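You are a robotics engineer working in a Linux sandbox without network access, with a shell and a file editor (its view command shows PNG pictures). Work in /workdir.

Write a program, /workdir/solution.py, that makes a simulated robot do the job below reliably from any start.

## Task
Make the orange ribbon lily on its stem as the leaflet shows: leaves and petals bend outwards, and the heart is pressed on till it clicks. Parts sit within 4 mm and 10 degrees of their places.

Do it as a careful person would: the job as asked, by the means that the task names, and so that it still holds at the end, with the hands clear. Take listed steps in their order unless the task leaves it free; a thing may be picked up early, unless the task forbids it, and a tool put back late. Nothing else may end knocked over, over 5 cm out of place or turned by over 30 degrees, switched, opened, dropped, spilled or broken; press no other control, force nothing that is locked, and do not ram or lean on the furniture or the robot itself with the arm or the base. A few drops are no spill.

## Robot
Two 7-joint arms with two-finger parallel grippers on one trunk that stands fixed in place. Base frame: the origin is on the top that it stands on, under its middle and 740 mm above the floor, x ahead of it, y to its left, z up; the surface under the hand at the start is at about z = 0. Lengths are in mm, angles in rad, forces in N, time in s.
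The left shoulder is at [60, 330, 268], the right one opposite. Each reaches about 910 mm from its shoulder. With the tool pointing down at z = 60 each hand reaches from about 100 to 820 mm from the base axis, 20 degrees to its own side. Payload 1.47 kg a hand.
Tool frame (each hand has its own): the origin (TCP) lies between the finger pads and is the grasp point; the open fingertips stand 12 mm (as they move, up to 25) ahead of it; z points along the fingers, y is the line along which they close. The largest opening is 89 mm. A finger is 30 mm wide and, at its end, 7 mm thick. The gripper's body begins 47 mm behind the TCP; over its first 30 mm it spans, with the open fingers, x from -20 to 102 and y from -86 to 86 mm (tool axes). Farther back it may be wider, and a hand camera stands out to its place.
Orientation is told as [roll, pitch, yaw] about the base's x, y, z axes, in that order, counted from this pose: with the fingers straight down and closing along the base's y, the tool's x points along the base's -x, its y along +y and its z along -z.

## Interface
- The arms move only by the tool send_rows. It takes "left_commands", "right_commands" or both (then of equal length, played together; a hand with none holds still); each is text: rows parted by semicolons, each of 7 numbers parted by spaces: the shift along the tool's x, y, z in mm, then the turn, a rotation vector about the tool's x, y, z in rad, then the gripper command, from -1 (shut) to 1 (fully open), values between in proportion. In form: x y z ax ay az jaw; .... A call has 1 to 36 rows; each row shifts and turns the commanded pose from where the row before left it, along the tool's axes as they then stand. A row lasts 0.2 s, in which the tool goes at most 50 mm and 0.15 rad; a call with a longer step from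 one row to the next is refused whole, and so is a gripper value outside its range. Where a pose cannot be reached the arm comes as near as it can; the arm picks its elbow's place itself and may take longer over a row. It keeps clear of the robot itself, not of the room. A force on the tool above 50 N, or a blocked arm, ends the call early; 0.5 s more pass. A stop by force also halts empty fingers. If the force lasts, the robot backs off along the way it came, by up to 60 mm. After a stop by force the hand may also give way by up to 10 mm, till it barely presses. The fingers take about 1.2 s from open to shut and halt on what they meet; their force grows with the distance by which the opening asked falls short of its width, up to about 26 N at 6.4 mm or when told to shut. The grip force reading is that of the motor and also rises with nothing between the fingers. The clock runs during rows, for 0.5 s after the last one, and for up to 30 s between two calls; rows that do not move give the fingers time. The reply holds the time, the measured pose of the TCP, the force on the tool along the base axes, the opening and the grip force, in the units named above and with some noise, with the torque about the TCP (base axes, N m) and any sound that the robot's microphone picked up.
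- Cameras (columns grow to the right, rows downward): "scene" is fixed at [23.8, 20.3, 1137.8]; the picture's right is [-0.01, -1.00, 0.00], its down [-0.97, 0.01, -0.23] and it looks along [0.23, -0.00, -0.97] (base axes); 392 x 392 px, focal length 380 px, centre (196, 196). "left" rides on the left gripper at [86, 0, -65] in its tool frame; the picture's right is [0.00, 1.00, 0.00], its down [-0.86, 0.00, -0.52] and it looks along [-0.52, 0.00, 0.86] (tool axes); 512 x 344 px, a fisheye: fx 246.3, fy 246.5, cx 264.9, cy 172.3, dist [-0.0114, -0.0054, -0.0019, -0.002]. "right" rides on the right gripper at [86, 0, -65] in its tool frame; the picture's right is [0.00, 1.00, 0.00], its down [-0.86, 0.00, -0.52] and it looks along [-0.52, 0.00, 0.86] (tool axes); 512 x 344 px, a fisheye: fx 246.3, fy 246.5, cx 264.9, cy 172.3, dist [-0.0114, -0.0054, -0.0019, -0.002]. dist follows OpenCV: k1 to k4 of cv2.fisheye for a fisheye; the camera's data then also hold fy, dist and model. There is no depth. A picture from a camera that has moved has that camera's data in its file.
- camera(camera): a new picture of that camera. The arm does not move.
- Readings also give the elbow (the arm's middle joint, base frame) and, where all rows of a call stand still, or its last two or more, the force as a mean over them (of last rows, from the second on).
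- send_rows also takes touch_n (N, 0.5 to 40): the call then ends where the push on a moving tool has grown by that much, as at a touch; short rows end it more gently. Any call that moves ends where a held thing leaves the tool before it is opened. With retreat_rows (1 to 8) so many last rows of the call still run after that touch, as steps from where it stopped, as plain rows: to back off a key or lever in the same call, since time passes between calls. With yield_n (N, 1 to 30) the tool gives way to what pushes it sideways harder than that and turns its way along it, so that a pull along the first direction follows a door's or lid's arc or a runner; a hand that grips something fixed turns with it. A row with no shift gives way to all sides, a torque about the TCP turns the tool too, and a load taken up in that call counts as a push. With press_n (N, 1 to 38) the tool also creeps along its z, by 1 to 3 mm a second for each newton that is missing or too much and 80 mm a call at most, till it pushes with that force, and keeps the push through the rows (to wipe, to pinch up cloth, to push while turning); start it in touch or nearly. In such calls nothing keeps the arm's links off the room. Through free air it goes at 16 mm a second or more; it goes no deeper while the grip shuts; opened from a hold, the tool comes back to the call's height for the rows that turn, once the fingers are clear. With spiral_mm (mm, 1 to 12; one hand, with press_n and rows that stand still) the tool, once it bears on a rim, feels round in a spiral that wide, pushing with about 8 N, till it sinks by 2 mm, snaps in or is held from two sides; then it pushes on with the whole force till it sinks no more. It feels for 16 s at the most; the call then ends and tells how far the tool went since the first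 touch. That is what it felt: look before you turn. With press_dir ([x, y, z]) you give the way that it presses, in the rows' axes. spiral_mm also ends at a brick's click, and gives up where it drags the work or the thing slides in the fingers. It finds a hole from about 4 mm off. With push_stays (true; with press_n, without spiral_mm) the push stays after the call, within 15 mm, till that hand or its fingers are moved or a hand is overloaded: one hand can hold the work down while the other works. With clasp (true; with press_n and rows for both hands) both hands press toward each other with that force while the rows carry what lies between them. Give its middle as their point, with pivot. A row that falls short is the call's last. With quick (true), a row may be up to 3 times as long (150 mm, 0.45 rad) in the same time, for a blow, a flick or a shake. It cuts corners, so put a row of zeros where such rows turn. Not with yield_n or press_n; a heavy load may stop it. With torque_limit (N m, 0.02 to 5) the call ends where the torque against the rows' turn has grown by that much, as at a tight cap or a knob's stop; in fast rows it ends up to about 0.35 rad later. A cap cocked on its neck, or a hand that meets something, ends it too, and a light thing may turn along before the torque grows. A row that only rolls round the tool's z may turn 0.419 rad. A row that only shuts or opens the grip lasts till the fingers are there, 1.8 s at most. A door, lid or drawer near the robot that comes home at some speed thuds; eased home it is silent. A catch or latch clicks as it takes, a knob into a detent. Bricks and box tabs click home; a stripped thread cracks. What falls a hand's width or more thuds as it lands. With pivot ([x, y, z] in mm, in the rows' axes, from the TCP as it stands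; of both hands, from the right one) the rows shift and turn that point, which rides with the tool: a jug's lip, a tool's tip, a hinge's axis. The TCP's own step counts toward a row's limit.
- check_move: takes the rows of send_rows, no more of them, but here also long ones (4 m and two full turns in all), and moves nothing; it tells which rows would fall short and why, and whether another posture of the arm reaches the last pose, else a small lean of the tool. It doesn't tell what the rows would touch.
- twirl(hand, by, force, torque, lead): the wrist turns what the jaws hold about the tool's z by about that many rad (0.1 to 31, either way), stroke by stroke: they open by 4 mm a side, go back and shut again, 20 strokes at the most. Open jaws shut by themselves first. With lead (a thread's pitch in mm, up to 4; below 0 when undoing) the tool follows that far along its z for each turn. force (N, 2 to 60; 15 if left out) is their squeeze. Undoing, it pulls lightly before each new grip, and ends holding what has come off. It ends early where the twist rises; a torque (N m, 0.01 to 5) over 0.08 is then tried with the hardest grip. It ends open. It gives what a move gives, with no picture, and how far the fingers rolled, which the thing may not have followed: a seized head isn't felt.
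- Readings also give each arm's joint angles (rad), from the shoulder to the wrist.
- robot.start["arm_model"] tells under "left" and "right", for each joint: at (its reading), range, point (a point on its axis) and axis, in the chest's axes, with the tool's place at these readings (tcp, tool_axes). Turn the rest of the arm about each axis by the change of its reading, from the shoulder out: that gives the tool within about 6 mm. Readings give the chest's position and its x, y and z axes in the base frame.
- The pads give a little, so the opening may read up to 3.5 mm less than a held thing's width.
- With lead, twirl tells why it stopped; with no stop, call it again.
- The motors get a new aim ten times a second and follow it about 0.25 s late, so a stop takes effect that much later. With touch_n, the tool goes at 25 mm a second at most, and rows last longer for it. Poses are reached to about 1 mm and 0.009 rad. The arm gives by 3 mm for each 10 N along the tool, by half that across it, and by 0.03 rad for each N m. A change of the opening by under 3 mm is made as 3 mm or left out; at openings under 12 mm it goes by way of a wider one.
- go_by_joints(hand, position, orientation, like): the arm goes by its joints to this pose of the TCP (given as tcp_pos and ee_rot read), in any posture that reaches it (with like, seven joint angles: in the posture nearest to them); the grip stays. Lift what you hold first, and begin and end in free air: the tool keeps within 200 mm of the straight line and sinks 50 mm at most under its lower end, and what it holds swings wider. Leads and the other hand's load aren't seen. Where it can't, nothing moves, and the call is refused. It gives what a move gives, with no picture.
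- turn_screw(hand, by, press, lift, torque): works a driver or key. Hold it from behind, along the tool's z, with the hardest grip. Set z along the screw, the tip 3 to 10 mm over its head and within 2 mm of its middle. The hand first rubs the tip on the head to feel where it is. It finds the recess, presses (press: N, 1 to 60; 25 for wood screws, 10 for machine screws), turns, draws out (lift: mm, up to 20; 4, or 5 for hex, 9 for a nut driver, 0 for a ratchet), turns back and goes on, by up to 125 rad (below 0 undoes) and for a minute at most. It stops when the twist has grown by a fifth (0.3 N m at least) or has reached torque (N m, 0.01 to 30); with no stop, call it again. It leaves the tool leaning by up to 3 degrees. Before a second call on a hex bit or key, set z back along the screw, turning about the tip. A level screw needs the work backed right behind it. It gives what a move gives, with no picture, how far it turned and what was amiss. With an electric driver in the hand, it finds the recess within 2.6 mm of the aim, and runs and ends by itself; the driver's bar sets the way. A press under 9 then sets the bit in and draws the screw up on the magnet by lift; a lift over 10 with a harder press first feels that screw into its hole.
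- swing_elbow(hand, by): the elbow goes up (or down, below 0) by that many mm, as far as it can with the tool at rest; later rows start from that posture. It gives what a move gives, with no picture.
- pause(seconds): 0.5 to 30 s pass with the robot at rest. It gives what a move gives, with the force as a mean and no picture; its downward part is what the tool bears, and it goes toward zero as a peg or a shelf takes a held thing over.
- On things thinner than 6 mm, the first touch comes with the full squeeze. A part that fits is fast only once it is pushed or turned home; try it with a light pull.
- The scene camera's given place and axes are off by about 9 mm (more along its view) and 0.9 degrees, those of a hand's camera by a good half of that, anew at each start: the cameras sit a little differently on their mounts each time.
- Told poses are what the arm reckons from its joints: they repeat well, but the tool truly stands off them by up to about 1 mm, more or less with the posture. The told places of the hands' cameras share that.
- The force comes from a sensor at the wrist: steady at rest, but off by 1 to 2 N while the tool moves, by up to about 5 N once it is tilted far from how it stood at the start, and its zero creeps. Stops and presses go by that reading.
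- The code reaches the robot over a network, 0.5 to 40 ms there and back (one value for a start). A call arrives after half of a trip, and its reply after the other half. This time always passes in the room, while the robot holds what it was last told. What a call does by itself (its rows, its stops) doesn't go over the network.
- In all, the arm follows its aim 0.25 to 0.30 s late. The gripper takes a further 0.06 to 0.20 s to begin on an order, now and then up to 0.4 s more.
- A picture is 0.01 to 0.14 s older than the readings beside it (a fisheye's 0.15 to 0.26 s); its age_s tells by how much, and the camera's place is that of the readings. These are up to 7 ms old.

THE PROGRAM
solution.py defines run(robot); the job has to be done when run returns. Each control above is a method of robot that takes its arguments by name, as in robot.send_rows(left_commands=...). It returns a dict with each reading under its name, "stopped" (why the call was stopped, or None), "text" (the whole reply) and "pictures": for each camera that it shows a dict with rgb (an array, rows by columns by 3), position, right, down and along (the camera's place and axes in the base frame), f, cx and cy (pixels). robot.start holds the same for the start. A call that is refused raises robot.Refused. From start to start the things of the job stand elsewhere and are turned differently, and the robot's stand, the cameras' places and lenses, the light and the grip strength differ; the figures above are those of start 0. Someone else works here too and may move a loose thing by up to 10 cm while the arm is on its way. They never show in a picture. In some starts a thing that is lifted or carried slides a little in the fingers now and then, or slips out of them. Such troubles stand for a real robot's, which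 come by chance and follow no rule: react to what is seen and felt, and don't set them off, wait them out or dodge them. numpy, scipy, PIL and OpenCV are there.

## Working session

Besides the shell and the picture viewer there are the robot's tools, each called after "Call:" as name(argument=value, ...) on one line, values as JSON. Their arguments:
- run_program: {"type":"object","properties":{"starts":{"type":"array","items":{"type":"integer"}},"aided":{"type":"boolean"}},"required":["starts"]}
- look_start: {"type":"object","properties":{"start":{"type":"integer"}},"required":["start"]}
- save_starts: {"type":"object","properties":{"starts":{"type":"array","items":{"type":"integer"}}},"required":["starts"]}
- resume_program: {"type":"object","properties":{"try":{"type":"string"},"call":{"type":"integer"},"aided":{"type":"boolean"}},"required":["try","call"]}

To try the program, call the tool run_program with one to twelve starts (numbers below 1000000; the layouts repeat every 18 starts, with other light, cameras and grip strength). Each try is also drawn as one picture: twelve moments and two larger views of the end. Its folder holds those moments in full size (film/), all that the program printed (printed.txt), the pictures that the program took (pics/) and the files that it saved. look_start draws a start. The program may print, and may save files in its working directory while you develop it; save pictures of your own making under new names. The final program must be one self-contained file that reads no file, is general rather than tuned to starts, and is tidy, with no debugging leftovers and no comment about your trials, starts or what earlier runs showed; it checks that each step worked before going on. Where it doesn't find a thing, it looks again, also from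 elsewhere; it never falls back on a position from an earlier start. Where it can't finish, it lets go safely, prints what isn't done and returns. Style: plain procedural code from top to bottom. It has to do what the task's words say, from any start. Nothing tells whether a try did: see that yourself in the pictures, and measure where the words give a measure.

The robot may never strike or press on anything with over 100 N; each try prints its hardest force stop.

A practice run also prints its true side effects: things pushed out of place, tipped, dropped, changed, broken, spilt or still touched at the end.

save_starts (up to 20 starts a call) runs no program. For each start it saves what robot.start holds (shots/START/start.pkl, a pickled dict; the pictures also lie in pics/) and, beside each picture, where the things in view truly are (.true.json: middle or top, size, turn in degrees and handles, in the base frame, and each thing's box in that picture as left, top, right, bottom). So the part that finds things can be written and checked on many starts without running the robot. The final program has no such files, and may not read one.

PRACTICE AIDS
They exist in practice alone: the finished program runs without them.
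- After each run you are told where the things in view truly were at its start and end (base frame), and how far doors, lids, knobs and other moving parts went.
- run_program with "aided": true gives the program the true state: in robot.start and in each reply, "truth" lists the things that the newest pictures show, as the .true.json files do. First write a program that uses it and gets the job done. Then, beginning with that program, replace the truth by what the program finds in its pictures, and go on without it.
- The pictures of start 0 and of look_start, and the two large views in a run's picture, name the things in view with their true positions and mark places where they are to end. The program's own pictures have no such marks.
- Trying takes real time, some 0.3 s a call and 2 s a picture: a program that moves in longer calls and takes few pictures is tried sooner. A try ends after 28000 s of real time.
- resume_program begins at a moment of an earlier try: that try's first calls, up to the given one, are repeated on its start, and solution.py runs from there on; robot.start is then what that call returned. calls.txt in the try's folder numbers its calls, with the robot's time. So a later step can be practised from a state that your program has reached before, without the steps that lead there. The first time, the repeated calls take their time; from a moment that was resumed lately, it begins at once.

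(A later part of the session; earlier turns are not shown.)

```bash
cd /workdir && wc -l src/*.py && cat src/m_hands.py
```

```text
    73 src/a_math.py
    67 src/b_mesh.py
   147 src/c_shapes.py
   198 src/d_vision.py
   108 src/e_arms.py
    97 src/f_room.py
   135 src/g_motion.py
   124 src/h_sight.py
   360 src/i_find.py
   334 src/j_plan.py
   224 src/k_route.py
    49 src/l_survey.py
   568 src/m_hands.py
  2484 total


# ---------------------------------------------------------------- taking parts

def force(hand):
    return reading(hand, "mean force" if f"{hand}_mean force" in STATE["reply"] else "force")


def refit(part, views, reach=0):
    """Measure a part anew, or find it within reach of where it was; tell whether the pictures show it."""
    kind, centre = part["kind"], sample_points(part).mean(0)
    standing = neighbours(centre, part)
    best = best_fit([thing_at(kind, part["T"])], views, (8, 5, 3, 2, 1.5), FREE, standing)
    if kind in RINGS:
        best = best_fit([best_ring(best, views, standing)], views, (2, 1.5), FREE, standing)
    if best["support"] < 0.8:
        rivals = [identify(views, centre, [kind], standing)]
        for pivot, spread in itertools.product((centre, apply(part["T"], TAB * Z)), np.linspace(0.05, 0.35, 20)):
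            shift, rotation = STATE["chance"].normal(0, 1, (2, 3))
            rivals.append(thing_at(kind, pose(pivot + 1.5 * shift, turn(spread * rotation)) @ pose(-pivot) @ part["T"]))
        best_fit(rivals, views, (10, 7, 5, 3), FREE, standing)
        best = best_fit([best, *sorted(rivals, key=merit_of)[-4:]], views, (5, 3, 2, 1.5), FREE, standing)
    if best["support"] < 0.6:
        best = max(best, identify(views, centre, [kind], standing, stray=25), key=merit_of)
    if best["support"] < 0.6 and reach:
        known = [thing for thing in THINGS if thing is not part]
        best = max([best, *find_parts(views, [kind], known, np.maximum(centre - reach, (-50, -900, 0)), centre + reach)], key=merit_of)
    if DEBUG: note('   refit', part['kind'], round(best['support'], 2), np.array(gap(best['T'], part['T'])), middle_of(best)); shot('refit', views, [best], standing)
    if best["support"] > 0.6:
        part["T"] = frame(best["T"][:3, 3], best["T"][:3, 2], part["T"][:3, 0]) if kind == "heart" else best["T"]
    return best["support"] > 0.6


def look_round(hand, points, distance, elevations, count, handy=None, earlier=()):
    """Pictures of these points from so many more sides."""
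    views = list(earlier)
    set_opening(hand, FULL_OPENING)
    for _ in range(count):
        view = look_at(hand, points, distance, elevations, views, handy)
        views += [view] if view else []
    return views


def follow_racks(views, point):
    """Measure anew the racks near a point, and move the parts in their slots along."""
    for rack in [thing for thing in THINGS if thing["kind"] in RACK_SLOTS and solid_distance(point, [thing["kind"]]) < 50]:
        found = best_fit([dict(rack)], views, (14, 10, 7, 5, 3, 2, 1.5), FLAT, neighbours(point, rack))
        if DEBUG: note('   rack', round(found['support'], 2), (found['T'] - rack['T'])[:3, 3])
        if found["support"] > 0.5:
            change = shifted(found["T"], (rack["T"] - found["T"])[2, 3] * Z) @ inverse(rack["T"])
            for thing in [thing for thing in THINGS if thing is rack or solid_distance(thing["T"][:3, 3], [rack["kind"]]) < -1]:
                thing["T"] = change @ thing["T"]
            mark_solids()
        STATE["stale"] |= found["support"] < 0.3


def follow_neighbours(views, part):
    """Measure anew the loose parts round a part, forget those that are gone, and enter those that have turned up."""
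    centre = sample_points(part).mean(0)
    for near in [thing for thing in neighbours(centre, part) if thing["kind"] in PARTS and not thing["home"]]:
        if np.linalg.norm(sample_points(near) - centre, axis=1).min() < 70:
            found = best_fit([dict(near)], views, (8, 5, 3, 2, 1.5), FREE, neighbours(centre, near))
            if DEBUG: note('   neighbour', near['kind'], round(found['support'], 2), round(found['sought']), np.array(gap(found['T'], near['T'])))
            if found["support"] > 0.6:
                near["T"] = grounded(found)[0]
            elif found["support"] < 0.5 and found["sought"] > 100:
                THINGS[:] = [thing for thing in THINGS if thing is not near]
    enter_parts(views, missing([*at_home(), part]), centre - 80, centre + 80, failures=1)


def examine(hand, part, handy):
    """Look at a loose part closely, and level the hand's frame on what the part rests on."""
    views = look_round(hand, sample_points(part), 175, (45, 60, 75), 3, handy)
    if len(views) < 2:
        return False
    follow_racks(views, middle_of(part))
    if STATE["stale"] or not refit(part, views, 130):
        STATE["stale"] = True
        return False
    part["T"], above = grounded(part)
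    STATE[hand]["shift"] = STATE[hand]["shift"] - above * Z
    follow_neighbours([dict(view, camera=shifted(view["camera"], -above * Z)) for view in views], part)
    if DEBUG: note('   above', round(above, 2))
    return True


def still_there(hand, thing, limit):
    """Check with one more picture that a thing is within a limit of where it was."""
    check, view = dict(thing), dict(look(hand), slack=0.01)
    standing = [near for near in neighbours(middle_of(thing), thing) if not near["home"] or thing["kind"] != "flower"]
    seen = fit([check], [view], (5, 4, 3, 2), [(1, 1, 1, 2, 2, 2)], standing)
    if DEBUG: note('   still there', thing['kind'], round(support(seen), 2), seen.sum((0, 1)), (check['T'] - thing['T'])[:3, 3])
    return seen[..., 1].sum() < 60 or support(seen) > 0.4 and gap(check["T"], thing["T"])[0] < limit


def grip(plan, part):
    """Shut the fingers on a part as planned; tell whether they hold something."""
    hand, tool = plan["hand"], part["T"] @ plan["tool"]
    if not go(hand, way_out(tool), (tool,)):
        return False
    set_opening(hand, plan["opening"])
    rest = STATE[hand]["rest"] = force(hand)
    if not still_there(hand, part, 3) or not move(hand, way_out(tool, 4), step=10, touch_n=5):
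        move(hand, way_out(tool))
        return False
    for back in (2.5, 1.5, 0.5, 0):
        step = np.round((way_out(tool, back) - tool_now(hand))[:3, 3])
        move(hand, shifted(aim(hand), step))
        if np.linalg.norm(force(hand) - rest) > 1.5:
            if DEBUG: note('   touched', back, force(hand) - rest)
            move(hand, shifted(aim(hand), -np.round(aim(hand)[:3, 2])))
            break
    if DEBUG: note('   at grasp', (tool_now(hand) - tool)[:3, 3], force(hand) - rest, reading(hand, 'opening'), plan['opening'])
    STATE[hand]["opening"] = 0.0
    move(hand, still=7)
    if DEBUG: note('   gripped', force(hand) - rest, reading(hand, 'opening'), round(plan['width'], 1), reading(hand, 'gripper_force'))
    if reading(hand, "opening") < 0.5:
        set_opening(hand, plan["opening"])
        move(hand, way_out(tool))
        return False
    held = inverse(plan["tool"])
    if part["kind"] in BLADES and 1.5 < reading(hand, "opening") < 5 and apply(plan["tool"], fingertip(0) * Z)[2] < 20:
        # The jaws have turned the flat foot square to themselves.
        foot, face = apply(held, TAB * Z), held[:3, 0] * np.sign(held[1, 0])
        held = pose(foot * (1, 0, 1), turn(unit(np.cross(face, Y)) * np.arccos(face[1]))) @ pose(-foot) @ held
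    STATE[hand].update(load=(part, held), sure="seat" in plan and abs(reading(hand, "opening") - plan["width"]) < 2.5)
    return True


def let_go(hand):
    """Open the fingers a little and draw them back."""
    opening = parted(STATE[hand]["load"][0]["kind"], reading(hand, "opening"))
    STATE[hand]["load"] = None
    set_opening(hand, opening)
    if DEBUG: note('   released', force(hand) - STATE[hand]['rest'], reading(hand, 'opening'))
    move(hand, way_out(aim(hand), 12), way_out(aim(hand)), step=12)


def lift(hand, way_up):
    """Lift a part that has just been gripped, and tell whether it came along. One that holds fast is not forced."""
    start = aim(hand)
    for height in (6, 12, 35):
        move(hand, shifted(start, height * way_up), step=height / 3)
        if DEBUG and abs((force(hand) - STATE[hand]['rest'])[2]) > 1: note('   lifting', height, force(hand) - STATE[hand]['rest'])
        if STATE[hand]["load"] and (force(hand) - STATE[hand]["rest"])[2] < -2.5:
            if DEBUG: note('   HOLDS FAST', height, force(hand) - STATE[hand]['rest'])
            move(hand, start, step=5)
            let_go(hand)
            return False
    return bool(STATE[hand]["load"])


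def pick_up(part):
    """Look at a loose part and lift it; return the hand that holds it, or None."""
    plan = plan_pick(part, HANDS)
    hand = plan["hand"] if plan else HANDS[int(middle_of(part)[1] < 0)]
    park(other(hand))
    if not examine(hand, part, part["T"] @ plan["tool"] if plan else None):
        return None
    for seat in seats_for(part["kind"]):
        if in_seat(part, seat):
            part.update(home=True, seat=seat)
            return None
    plan = plan_pick(part, [hand])
    if DEBUG: note('   plan', plan and (plan['hand'], 'seat' in plan, round(plan['cost'], 1), round(plan['width'], 1), (part['T'] @ plan['tool'])[:3, 2]))
    if not plan:
        if middle_of(part)[2] < 35:
            slide_clear(hand, part)
        return None
    way_up = part["T"][:3, 2] if in_slot(part) else Z
    return hand if grip(plan, part) and lift(hand, way_up) else None


def slide_clear(hand, part):
    """Slide a part that is too hemmed in for the fingers into the open, under the shut fingertips."""
    points, others = apply(part["T"], part["shape"]["points"]), neighbours(middle_of(part), part)
    centre = sample_points(part).mean(0)
    near = points[np.linalg.norm((points - centre)[:, :2], axis=1) < 9 + RINGS.get(part["kind"], [0])[0] / 2]
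    ways = np.array([apply(spin(Z, angle), X) for angle in range(0, 360, 15)])
    shifts = ways[:, None] * np.array([4, 10, 20, 40])[:, None]
    moved = points[::4] + shifts[:, :, None]
    obstacles = cKDTree(np.vstack([points_of(others, centre), [(0, 0, -1000)]]))
    room = np.minimum(obstacles.query(moved)[0], solid_distance(moved, set(SOLIDS) - {"table", "flower"})).min(2)
    top = np.r_[centre[:2], near[:, 2].max()]
    tools = np.array([pose(top, turn(Z * yaw) @ turn(Y * lean) @ turn(X * tilt) @ DOWN) @ pose(-fingertip(0) * Z)
                      for yaw in np.radians(range(0, 360, 30)) for lean in (-0.3, 0, 0.3) for tilt in (-0.3, 0, 0.3)])
    for way in ways[np.argsort(-np.minimum(room, 40).sum(1))[:5]]:
        cost = lean_cost(tools) * 8 + whims(part, len(tools))
        for shift in (-6 * Z, 20 * way - 6 * Z, 40 * way - 6 * Z, 40 * Z):
            cost += cramp(clearance(lifted(tools, shift), 0, others))
        options = [dict(tool=tools[k], cost=cost[k]) for k in np.argsort(cost) if cost[k] < np.inf]
        plan = handiest(options, [hand], dict(T=pose()))
        if plan and go(hand, shifted(plan["tool"], 40 * Z), (plan["tool"],)):
            set_opening(hand, 0)
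            move(hand, shifted(plan["tool"], 2 * Z), step=15)
            down = (-Z @ plan["tool"][:3, :3]).tolist()
            move(hand, still=4, press_n=3, press_dir=down)
            if DEBUG: note('   sliding', way, tool_now(hand)[:3, 3] - plan['tool'][:3, 3], force(hand))
            move(hand, shifted(tool_now(hand), 40 * way), step=4, press_n=3, press_dir=down)
            move(hand, shifted(tool_now(hand), 40 * Z), step=15)
            part["T"] = shifted(part["T"], 40 * way)
            return


def lay_down(hand):
    """Put the held part down on a free spot of the top, if there is a way to one."""
    part, grip = STATE[hand]["load"]
    spots = level_grid(0, 20).reshape(-1, 3)
    spots = spots[box_distance(spots * (1, side(hand), 1), (140, -100, -1), (560, 560, 1)) < 0]
    room = np.minimum(solid_distance(spots + Z, set(SOLIDS) - {"table"}),
                      cKDTree([middle_of(thing) for thing in THINGS if thing is not part]).query(spots)[0] - 35)
    options = []
    for k in np.argsort(STATE["chance"].random(len(spots)) * 10 - np.minimum(room, 90))[:12]:
        for yaw, lean in itertools.product(range(0, 360, 45), (-30, 0, 30)):
            tool = spin(Z, yaw) @ spin(Y, lean) @ pose(R=DOWN)
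            points = apply(tool @ grip, part["shape"]["points"])
            height = 2 - min(points[:, 2].min(), apply(tool, gripper_points(30))[:, 2].min())
            tool = shifted(tool, spots[k] - points.mean(0) * (1, 1, 0) + height * Z)
            options.append(dict(tool=tool, cost=(points[:, 2].mean() + height) / 5 - min(room[k], 90) / 20))
    cramps = cramp(clearance(column(options, "tool"), 40, in_the_way(hand)))
    options = sorted((dict(option, cost=option["cost"] + cost) for option, cost in zip(options, cramps)), key=cost_of)
    for _ in range(8):
        plan = handiest(options, [hand], dict(T=pose()))
        options = [option for option in options if plan and gap(option["tool"], plan["tool"])[0] > 40]
        if plan and go(hand, shifted(plan["tool"], 40 * Z), (plan["tool"],)):
            move(hand, plan["tool"], step=10, touch_n=4)
            if DEBUG: note('   laid down', middle_of(part))
            STATE[hand]["load"] = None
            set_opening(hand, max(reading(hand, "opening") + 12, 25))
            move(hand, way_out(aim(hand), 60), step=15)
            return


def show_part(hand):
    """Hold a part out, and let the other hand's camera measure how it sits in the fingers; tell whether that worked."""
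    part = STATE[hand]["load"][0]
    if not any(go(hand, T) for T in plan_meeting(hand)[:3]) or not STATE[hand]["load"]:
        return False
    views = look_round(other(hand), sample_points(part), 175, (0, 20, 40, 60), 3)
    STATE[hand]["sure"] = len(views) > 1 and refit(part, views)
    STATE[hand]["load"] = part, inverse(tool_now(hand)) @ part["T"]
    return STATE[hand]["sure"]


def hand_over(hand):
    """Let the other hand take the held part so that it can be put in; tell whether it did."""
    part = STATE[hand]["load"][0]
    plan = handiest(placings(part, pickings(part, GRASPS[part["kind"]], hand)), [other(hand)], part)
    if DEBUG: note('   take over', reading(hand, 'opening'), plan and (round(plan['cost'], 1), round(plan['width'], 1), (part['T'] @ plan['tool'])[:3, 2]))
    if not plan or not grip(plan, part):
        return False
    let_go(hand)
    return True


# ---------------------------------------------------------------- putting parts in

# Where to feel for a hole, one after the other: x and y in mm, and the turn in degrees.
FEELS = ((0, 0, 0), (0.7, 0, 0), (-0.7, 0, 0), (0, 0.7, 0), (0, -0.7, 0),
         (0.8, 0.8, 2), (-0.8, -0.8, 2), (0.8, -0.8, -2), (-0.8, 0.8, -2))


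def move_flower(change):
    for thing in at_home():
        thing["T"] = change @ thing["T"]
    mark_solids()


def register(views, *standing):
    """Measure the whole flower anew, and settle the cameras on it; tell whether their pictures show it."""
    flower, settled = whole_flower(), [dict(view) for view in views]
    shown = support(fit([flower], settled, (7, 5, 3, 2, 1.5), [(0.2, 0.2, 2, 3, 3, 1)], standing))
    if DEBUG: note('   register', len(views), round(shown, 2), (flower['T'] - the('pot')['T'])[:3, 3], round(gap(flower['T'], the('pot')['T'])[1], 1))
    if shown > 0.4:
        move_flower(flower["T"] @ inverse(the("pot")["T"]))
        views[:] = settled
    return shown > 0.4


def find_flower(views):
    """Find the flower where it was or where it has been moved to; tell whether that worked."""
    if register([dict(view, slack=1.0) for view in best_views(views, the("pot")["T"][:3, 3] + 60 * Z, 6)]):
        return True
    pot = find_pot(views)
    if DEBUG: note('   follow', pot and (round(pot['support'], 2), (pot['T'] - the('pot')['T'])[:3, 3], gap(pot['T'], the('pot')['T'])[1]))
    if pot:
        move_flower(pot["T"] @ inverse(the("pot")["T"]))
    return bool(pot)


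def follow_flower(hand):
    STATE["stale"] |= not find_flower(look_round(hand, np.array([the("pot")["T"][:3, 3] + 50 * Z]), 330, (55, 70), 4))


def measure(part, seat, views):
    """Measure a part and its seat finely in the same pictures; tell whether they show both."""
    base = seat["base"]
    found = [dict(part), dict(base, focus=seat["local"][:3, 3] + seat["depth"] * Z)]
    gives = [(15, 15, 15, 5, 5, 5), (0.2, 0.2, 1, 2, 2, 2) if base["kind"] == "pot" else (1, 1, 2, 2, 2, 2)]
    standing = neighbours(place_of(seat)[:3, 3], part, base)
    part_shown, seat_shown = map(support, fit(found, [dict(view) for view in views], (4, 3, 2, 1.5, 1.5), gives, standing))
    if DEBUG: note('   measure', len(views), round(part_shown, 2), round(seat_shown, 2), 'part', (found[0]['T'] - part['T'])[:3, 3], round(gap(found[0]['T'], part['T'])[1], 1), 'seat', (found[1]['T'] @ seat['local'] - place_of(seat))[:3, 3], round(gap(found[1]['T'], base['T'])[1], 1)); shot('measure', views, found, standing, part['T'][:3, 3])
    if part_shown < 0.5 or seat_shown < 0.3:
        return False
    move_flower(found[1]["T"] @ inverse(base["T"]) if base["kind"] == "pot" else pose((found[1]["T"] - base["T"])[:3, 3]))
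    part["T"], base["T"] = found[0]["T"], found[1]["T"]
    return True


def watch(hand, seat):
    """Let both cameras measure how the held part stands to its seat; tell whether that worked."""
    part, sides = STATE[hand]["load"][0], []
    points = np.array([part["T"][:3, 3], apply(part["T"], 12 * Z), place_of(seat)[:3, 3] + seat["depth"] * Z])
    for fewest in (2, 1):
        sides = look_round(other(hand), points, 200, (20, 35, 50, 65), 2, earlier=sides)
        views = [dict(view, slack=1.0) for view in sides] + [look(hand)]
        if len(sides) < fewest or not register(views, part):
            continue
        found = best_fit([dict(part)], views, (10, 7, 5, 3, 2, 1.5), (15, 15, 15, 5, 5, 5), neighbours(points[0], part))
        if DEBUG: note('   held', round(found['support'], 2), (found['T'] - part['T'])[:3, 3], round(gap(found['T'], part['T'])[1], 1))
        part["T"] = found["T"]
        if found["support"] < 0.62:
            refit(part, views)
        STATE[hand]["sure"] = measure(part, seat, views)
        if STATE[hand]["sure"]:
            STATE[hand]["load"] = part, inverse(tool_now(hand)) @ part["T"]
            return True
        carry(hand)
    return False


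def has_room(hand, seat):
    """Tell whether the held part, as it now sits in the fingers, can go straight into its seat; the other arm makes way."""
    part, grip = STATE[hand]["load"]
    tool = place_of(seat) @ inverse(grip)
    distance, angle = gap(part["T"], shifted(place_of(seat), seat["hover"]))
    options = [option for option in placings_now(hand, -0.2) if gap(place_of(option["seat"]), place_of(seat))[1] < 1]
    if DEBUG and not (options and distance < 20 and angle < 20): note('   no room with this grip', len(options), distance, angle)
    if not options or distance > 20 or angle > 20 or not reachable(hand, tool):
        return False
    balls, radii = arm_balls(hand, joints_now(hand)[None])
    swept = balls + np.array([(0, 0, 0), (tool - aim(hand))[:3, 3], (way_out(tool) - aim(hand))[:3, 3]])[:, None]
    return ball_gaps(swept, radii, *arm_balls(other(hand), joints_now(other(hand))[None])).min() > 20 or park(other(hand))


def trim(hand, point, goal, upright):
    """Bring a point of the tool frame right over a goal. The arm steps by whole millimetres, so tilts do the rest."""
    tilts = np.radians(list(itertools.product((0, -0.5, 0.5), repeat=3)))
    for _ in range(6):
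        tool = tool_now(hand)
        error = goal - apply(tool, point)
        if np.linalg.norm(error[:2]) < 0.22:
            break
        rest = error - np.cross(tilts, tool[:3, :3] @ point)
        steps = np.round(rest)
        askew = np.degrees(np.linalg.norm(tilts + turn_vector(tool[:3, :3] @ upright.T), axis=1))
        k = np.argmin(np.linalg.norm((rest - steps)[:, :2], axis=1) + 0.04 * askew ** 2 + 0.02 * np.count_nonzero(tilts, 1))
        move(hand, pose(aim(hand)[:3, 3] + steps[k] * (1, 1, 0), turn(tilts[k]) @ aim(hand)[:3, :3]))


def insert(hand, seat):
    """Lower the held part into its seat by feel; tell whether it went all the way."""
    part, grip = STATE[hand]["load"]
    if not move(hand, shifted(place_of(seat) @ inverse(grip), (seat["depth"] + 3) * Z), step=10):
        return False
    rest = force(hand)
    floor, deep_enough = (1, seat["short"] + 1) if seat["short"] else (-2.5, 2.2)
    for x, y, yaw in FEELS:
        goal = place_of(seat) @ pose((x, y, (part["T"] - place_of(seat))[2, 3])) @ spin(Z, yaw)
        if yaw:
            move(hand, goal @ inverse(grip))
        trim(hand, grip[:3, 3], goal[:3, 3], (goal @ inverse(grip))[:3, :3])
        if DEBUG: trace = []
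        for _ in range(60):
            height, push = (part["T"] - place_of(seat))[2, 3], force(hand) - rest
            if DEBUG: trace.append(np.r_[apply(inverse(place_of(seat)), part['T'][:3, 3]), push @ place_of(seat)[:3, :3]])
            if push[2] > 2.5 or height < floor or not STATE[hand]["load"]:
                break
            aside = np.linalg.norm(push[:2]) > 1.5
            move(hand, shifted(aim(hand), np.round(unit(push * (1, 1, 0))) if aside else -Z))
        if DEBUG: note('   feel', x, y, yaw, len(trace), '|'.join(' '.join(f'{v:.1f}' for v in t) for k, t in enumerate(trace) if k == 0 or np.abs(t[3:]).max() > 0.7 or k == len(trace) - 1))
        if height < deep_enough or not STATE[hand]["load"]:
            break
        move(hand, shifted(aim(hand), 2 * Z))
    if seat["short"] and push[2] > 1:
        move(hand, shifted(aim(hand), 2 * Z))
    if DEBUG: note('   before release', (part['T'] - place_of(seat))[:3, 3], force(hand) - rest, reading(hand, 'opening')); STATE[hand]['rest'] = rest
    return height < deep_enough and bool(STATE[hand]["load"])


def occupant(kind, seat, views, *but):
    """The part that the pictures show in a seat; it has no support if it is found beside it."""
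    leaning = [thing_at(kind, place_of(seat) @ pose(5 * Z) @ spin(Y, lean) @ pose(-5 * Z)) for lean in ((0, 4) if kind in BLADES else (0,))]
    standing = neighbours(place_of(seat)[:3, 3], *but)
    found = best_fit(leaning, [dict(view, slack=0.3) for view in views], (4, 3, 2, 1.5), (4, 4, 4, 1, 1, 2), standing)
    if DEBUG: note('   occupant', kind, round(found['support'], 2), round(found['sought']), in_seat(found, seat), apply(inverse(place_of(seat)), found['T'][:3, 3]), np.degrees(turn_vector(place_of(seat)[:3, :3].T @ found['T'][:3, :3])))
    return dict(found, seat=seat, support=found["support"] * in_seat(found, seat))


def sits(part, seat, hand):
    """Check with both cameras that a part that has been let go sits in its seat."""
    views = [look(other(hand)), look(hand)]
    for second_look, enough in ((False, 0.55), (True, 0.45 if part["kind"] in BLADES else 0.3)):
        if second_look:
            park(hand)
            views = look_round(other(hand), sample_points(part), 200, (20, 35, 50, 65), 3)
        views = [dict(view, slack=1.0) for view in views]
        part["T"] = place_of(seat)
        register(views, part)
        found = occupant(part["kind"], seat, views, part)
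        if DEBUG: shot('sits', views, [found], neighbours(middle_of(part), part))
        if found["support"] > enough and (second_look or found["sought"] > 70):
            part["T"] = found["T"]
            return True
    return False


def put_in(hand, seat):
    """Carry the held part over its seat, put it in and let go; tell whether it came to letting go."""
    part, grip = STATE[hand]["load"]
    tool = place_of(seat) @ inverse(grip)
    hover = shifted(tool, seat["hover"])
    STATE["clicked"] &= part["kind"] != "heart"
    if not go(hand, shifted(hover, 60 * Z), (hover, tool)) or not STATE[hand]["load"]:
        return False
    if not (still_there(hand, whole_flower(), 6) and move(hand, hover, step=20, touch_n=5) and STATE[hand]["load"]
            and watch(hand, seat) and has_room(hand, seat) and insert(hand, seat)):
        move(hand, shifted(aim(hand), (hover[2, 3] + 60 - aim(hand)[2, 3]) * Z), step=10, touch_n=6)
        follow_flower(other(hand))
        return False
    let_go(hand)
    part.update(home=sits(part, seat, hand), seat=seat)
    return True


def press_home(heart):
    """Press the heart on with the shut fingertips till it clicks."""
    top = the("small ring")["T"][:3, 3] + (RING_HEIGHT + 2 + BALL_MIDDLE + BALL_RADIUS) * Z
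    tools = np.array([pose(top + fingertip(0) * Z) @ spin(Z, yaw) @ pose(R=DOWN) for yaw in range(0, 360, 15)])
    cost = cramp(clearance(lifted(tools, -4 * Z), 0, neighbours(top, heart))) + whims(heart, len(tools))
    plan = handiest([dict(tool=tools[k], cost=cost[k]) for k in np.argsort(cost)], HANDS, dict(T=pose()))
    if not plan:
        return
    hand, tool = plan["hand"], plan["tool"]
    park(other(hand))
    if not go(hand, shifted(tool, 60 * Z), (tool,)):
        return
    set_opening(hand, 0)
    if still_there(hand, whole_flower(), 4) and move(hand, shifted(tool, 5 * Z), step=10, touch_n=5):
        rest = force(hand)
        for _ in range(35):
            move(hand, shifted(aim(hand), np.round((tool - tool_now(hand))[:3, 3]) * (1, 1, 0) - Z))
            if DEBUG: note('   press', (tool_now(hand) - tool)[:3, 3], force(hand) - rest, STATE['clicked'])
            if STATE["clicked"] or (force(hand) - rest)[2] > 35 or (tool_now(hand) - tool)[2, 3] < -7:
                break
    move(hand, shifted(tool, 60 * Z), step=10)
    if not STATE["clicked"]:
        follow_flower(hand)
        heart.update(home=sits(heart, heart["seat"], hand), failures=heart["failures"] + 1)


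def install(part):
    """One attempt to get a part from where it is into a seat."""
    hand, last_chance = pick_up(part), part["failures"] + 3
    for _ in range(7):
        if not hand or not STATE[hand]["load"] or STATE["stale"]:
            break
        placing = STATE[hand]["sure"] and handiest(placings_now(hand), [hand])
        if DEBUG: note('   holding', hand, reading(hand, 'opening'), STATE[hand]['sure'], placing and round(placing['cost'], 1))
        if placing and part["failures"] <= last_chance:
            park(other(hand))
            if put_in(hand, placing["seat"]):
                break
            part["failures"] += 1
        elif part["failures"] >= last_chance:
            break
        elif show_part(hand) and hand_over(hand):
            hand = other(hand)
        else:
            part["failures"] += 1


# ---------------------------------------------------------------- the job

def inspect():
    """Look at the flower from all round and note which seats are taken; tell whether all is as it was thought to be."""
    seated, views = at_home(), []
    for hand in HANDS:
        park(other(hand))
        views += look_round(hand, np.array([middle_of(thing) for thing in seated]), 250, (15, 35, 55), 3)
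    views = [dict(view, slack=1.0) for view in views]
    if not register(views):
        STATE["stale"] = True
        return False
    for part in seated:
        if part["kind"] in BLADES:
            found = occupant(part["kind"], part["seat"], views, part)
            part["home"] = found["support"] > 0.38 or found["sought"] < 60
    if DEBUG: shot('inspect', views, seated[1:], [the('pot')])
    for kind in missing(at_home())[:1]:
        for seat in seats_for(kind)[:None if kind in BLADES else 1]:
            found = occupant(kind, seat, views)
            if found["support"] > 0.55:
                THINGS.append(dict(found, home=True))
    return all(thing["home"] for thing in seated) and len(at_home()) == len(seated)


def take_stock():
    """Look the whole top over again, and find the flower and the loose parts anew."""
    if DEBUG: note('STOCK')
    for hand in HANDS:
        set_opening(hand, FULL_OPENING)
    views = survey(320, 1)
    racks = find_racks(views)
    STATE["stale"] = not find_flower(views)
    for last in (False, True):
        THINGS[:] = at_home() + racks
        mark_solids()
        enter_parts(views, missing(THINGS), -np.inf, np.inf, failures=1)
        if last or STATE["stale"] or inspect():
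            break


def still_to_do():
    return missing(at_home()) + ["press the heart home"] * (not STATE["clicked"]) + ["check the flower"] * (not STATE["checked"])


def work():
    """Do the next step again and again, till all is done or nothing has come of many attempts."""
    fewest, attempts = len(still_to_do()), 0
    while still_to_do() and attempts < 20:
        to_do = still_to_do()
        if DEBUG: progress(to_do)
        loose = [thing for thing in THINGS if thing["kind"] == to_do[0] and not thing["home"]]
        holders = [hand for hand in HANDS if STATE[hand]["load"]]
        if holders:
            park(other(holders[0]))
            lay_down(holders[0])
        elif STATE["stale"] or to_do[0] in PARTS and not loose:
            take_stock()
        elif loose:
            part = min(loose, key=lambda thing: thing["failures"] + 0.5 * in_slot(thing))
            if DEBUG: note('PART', part['kind'], middle_of(part), 'slot' if in_slot(part) else '', part['failures'])
            install(part)
            part["failures"] += 1
        elif not STATE["clicked"]:
            press_home(the("heart"))
        else:
            STATE["checked"] = inspect()
        attempts = 0 if len(still_to_do()) < fewest else attempts + 1
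        fewest = min(fewest, len(still_to_do()))
        STATE["stale"] |= attempts % 6 == 5


def run(robot):
    begin(robot)
    build_shapes()
    build_grasps()
    try:
        if get_bearings():
            work()
    except robot.Refused as refusal:
        print(f"The robot refused a call: {refusal}")
    for hand in HANDS:
        if STATE[hand]["load"]:
            lay_down(hand)
        park(hand)
    print("Not done: " + ", ".join(still_to_do()) if still_to_do() else "The lily is finished.")
```

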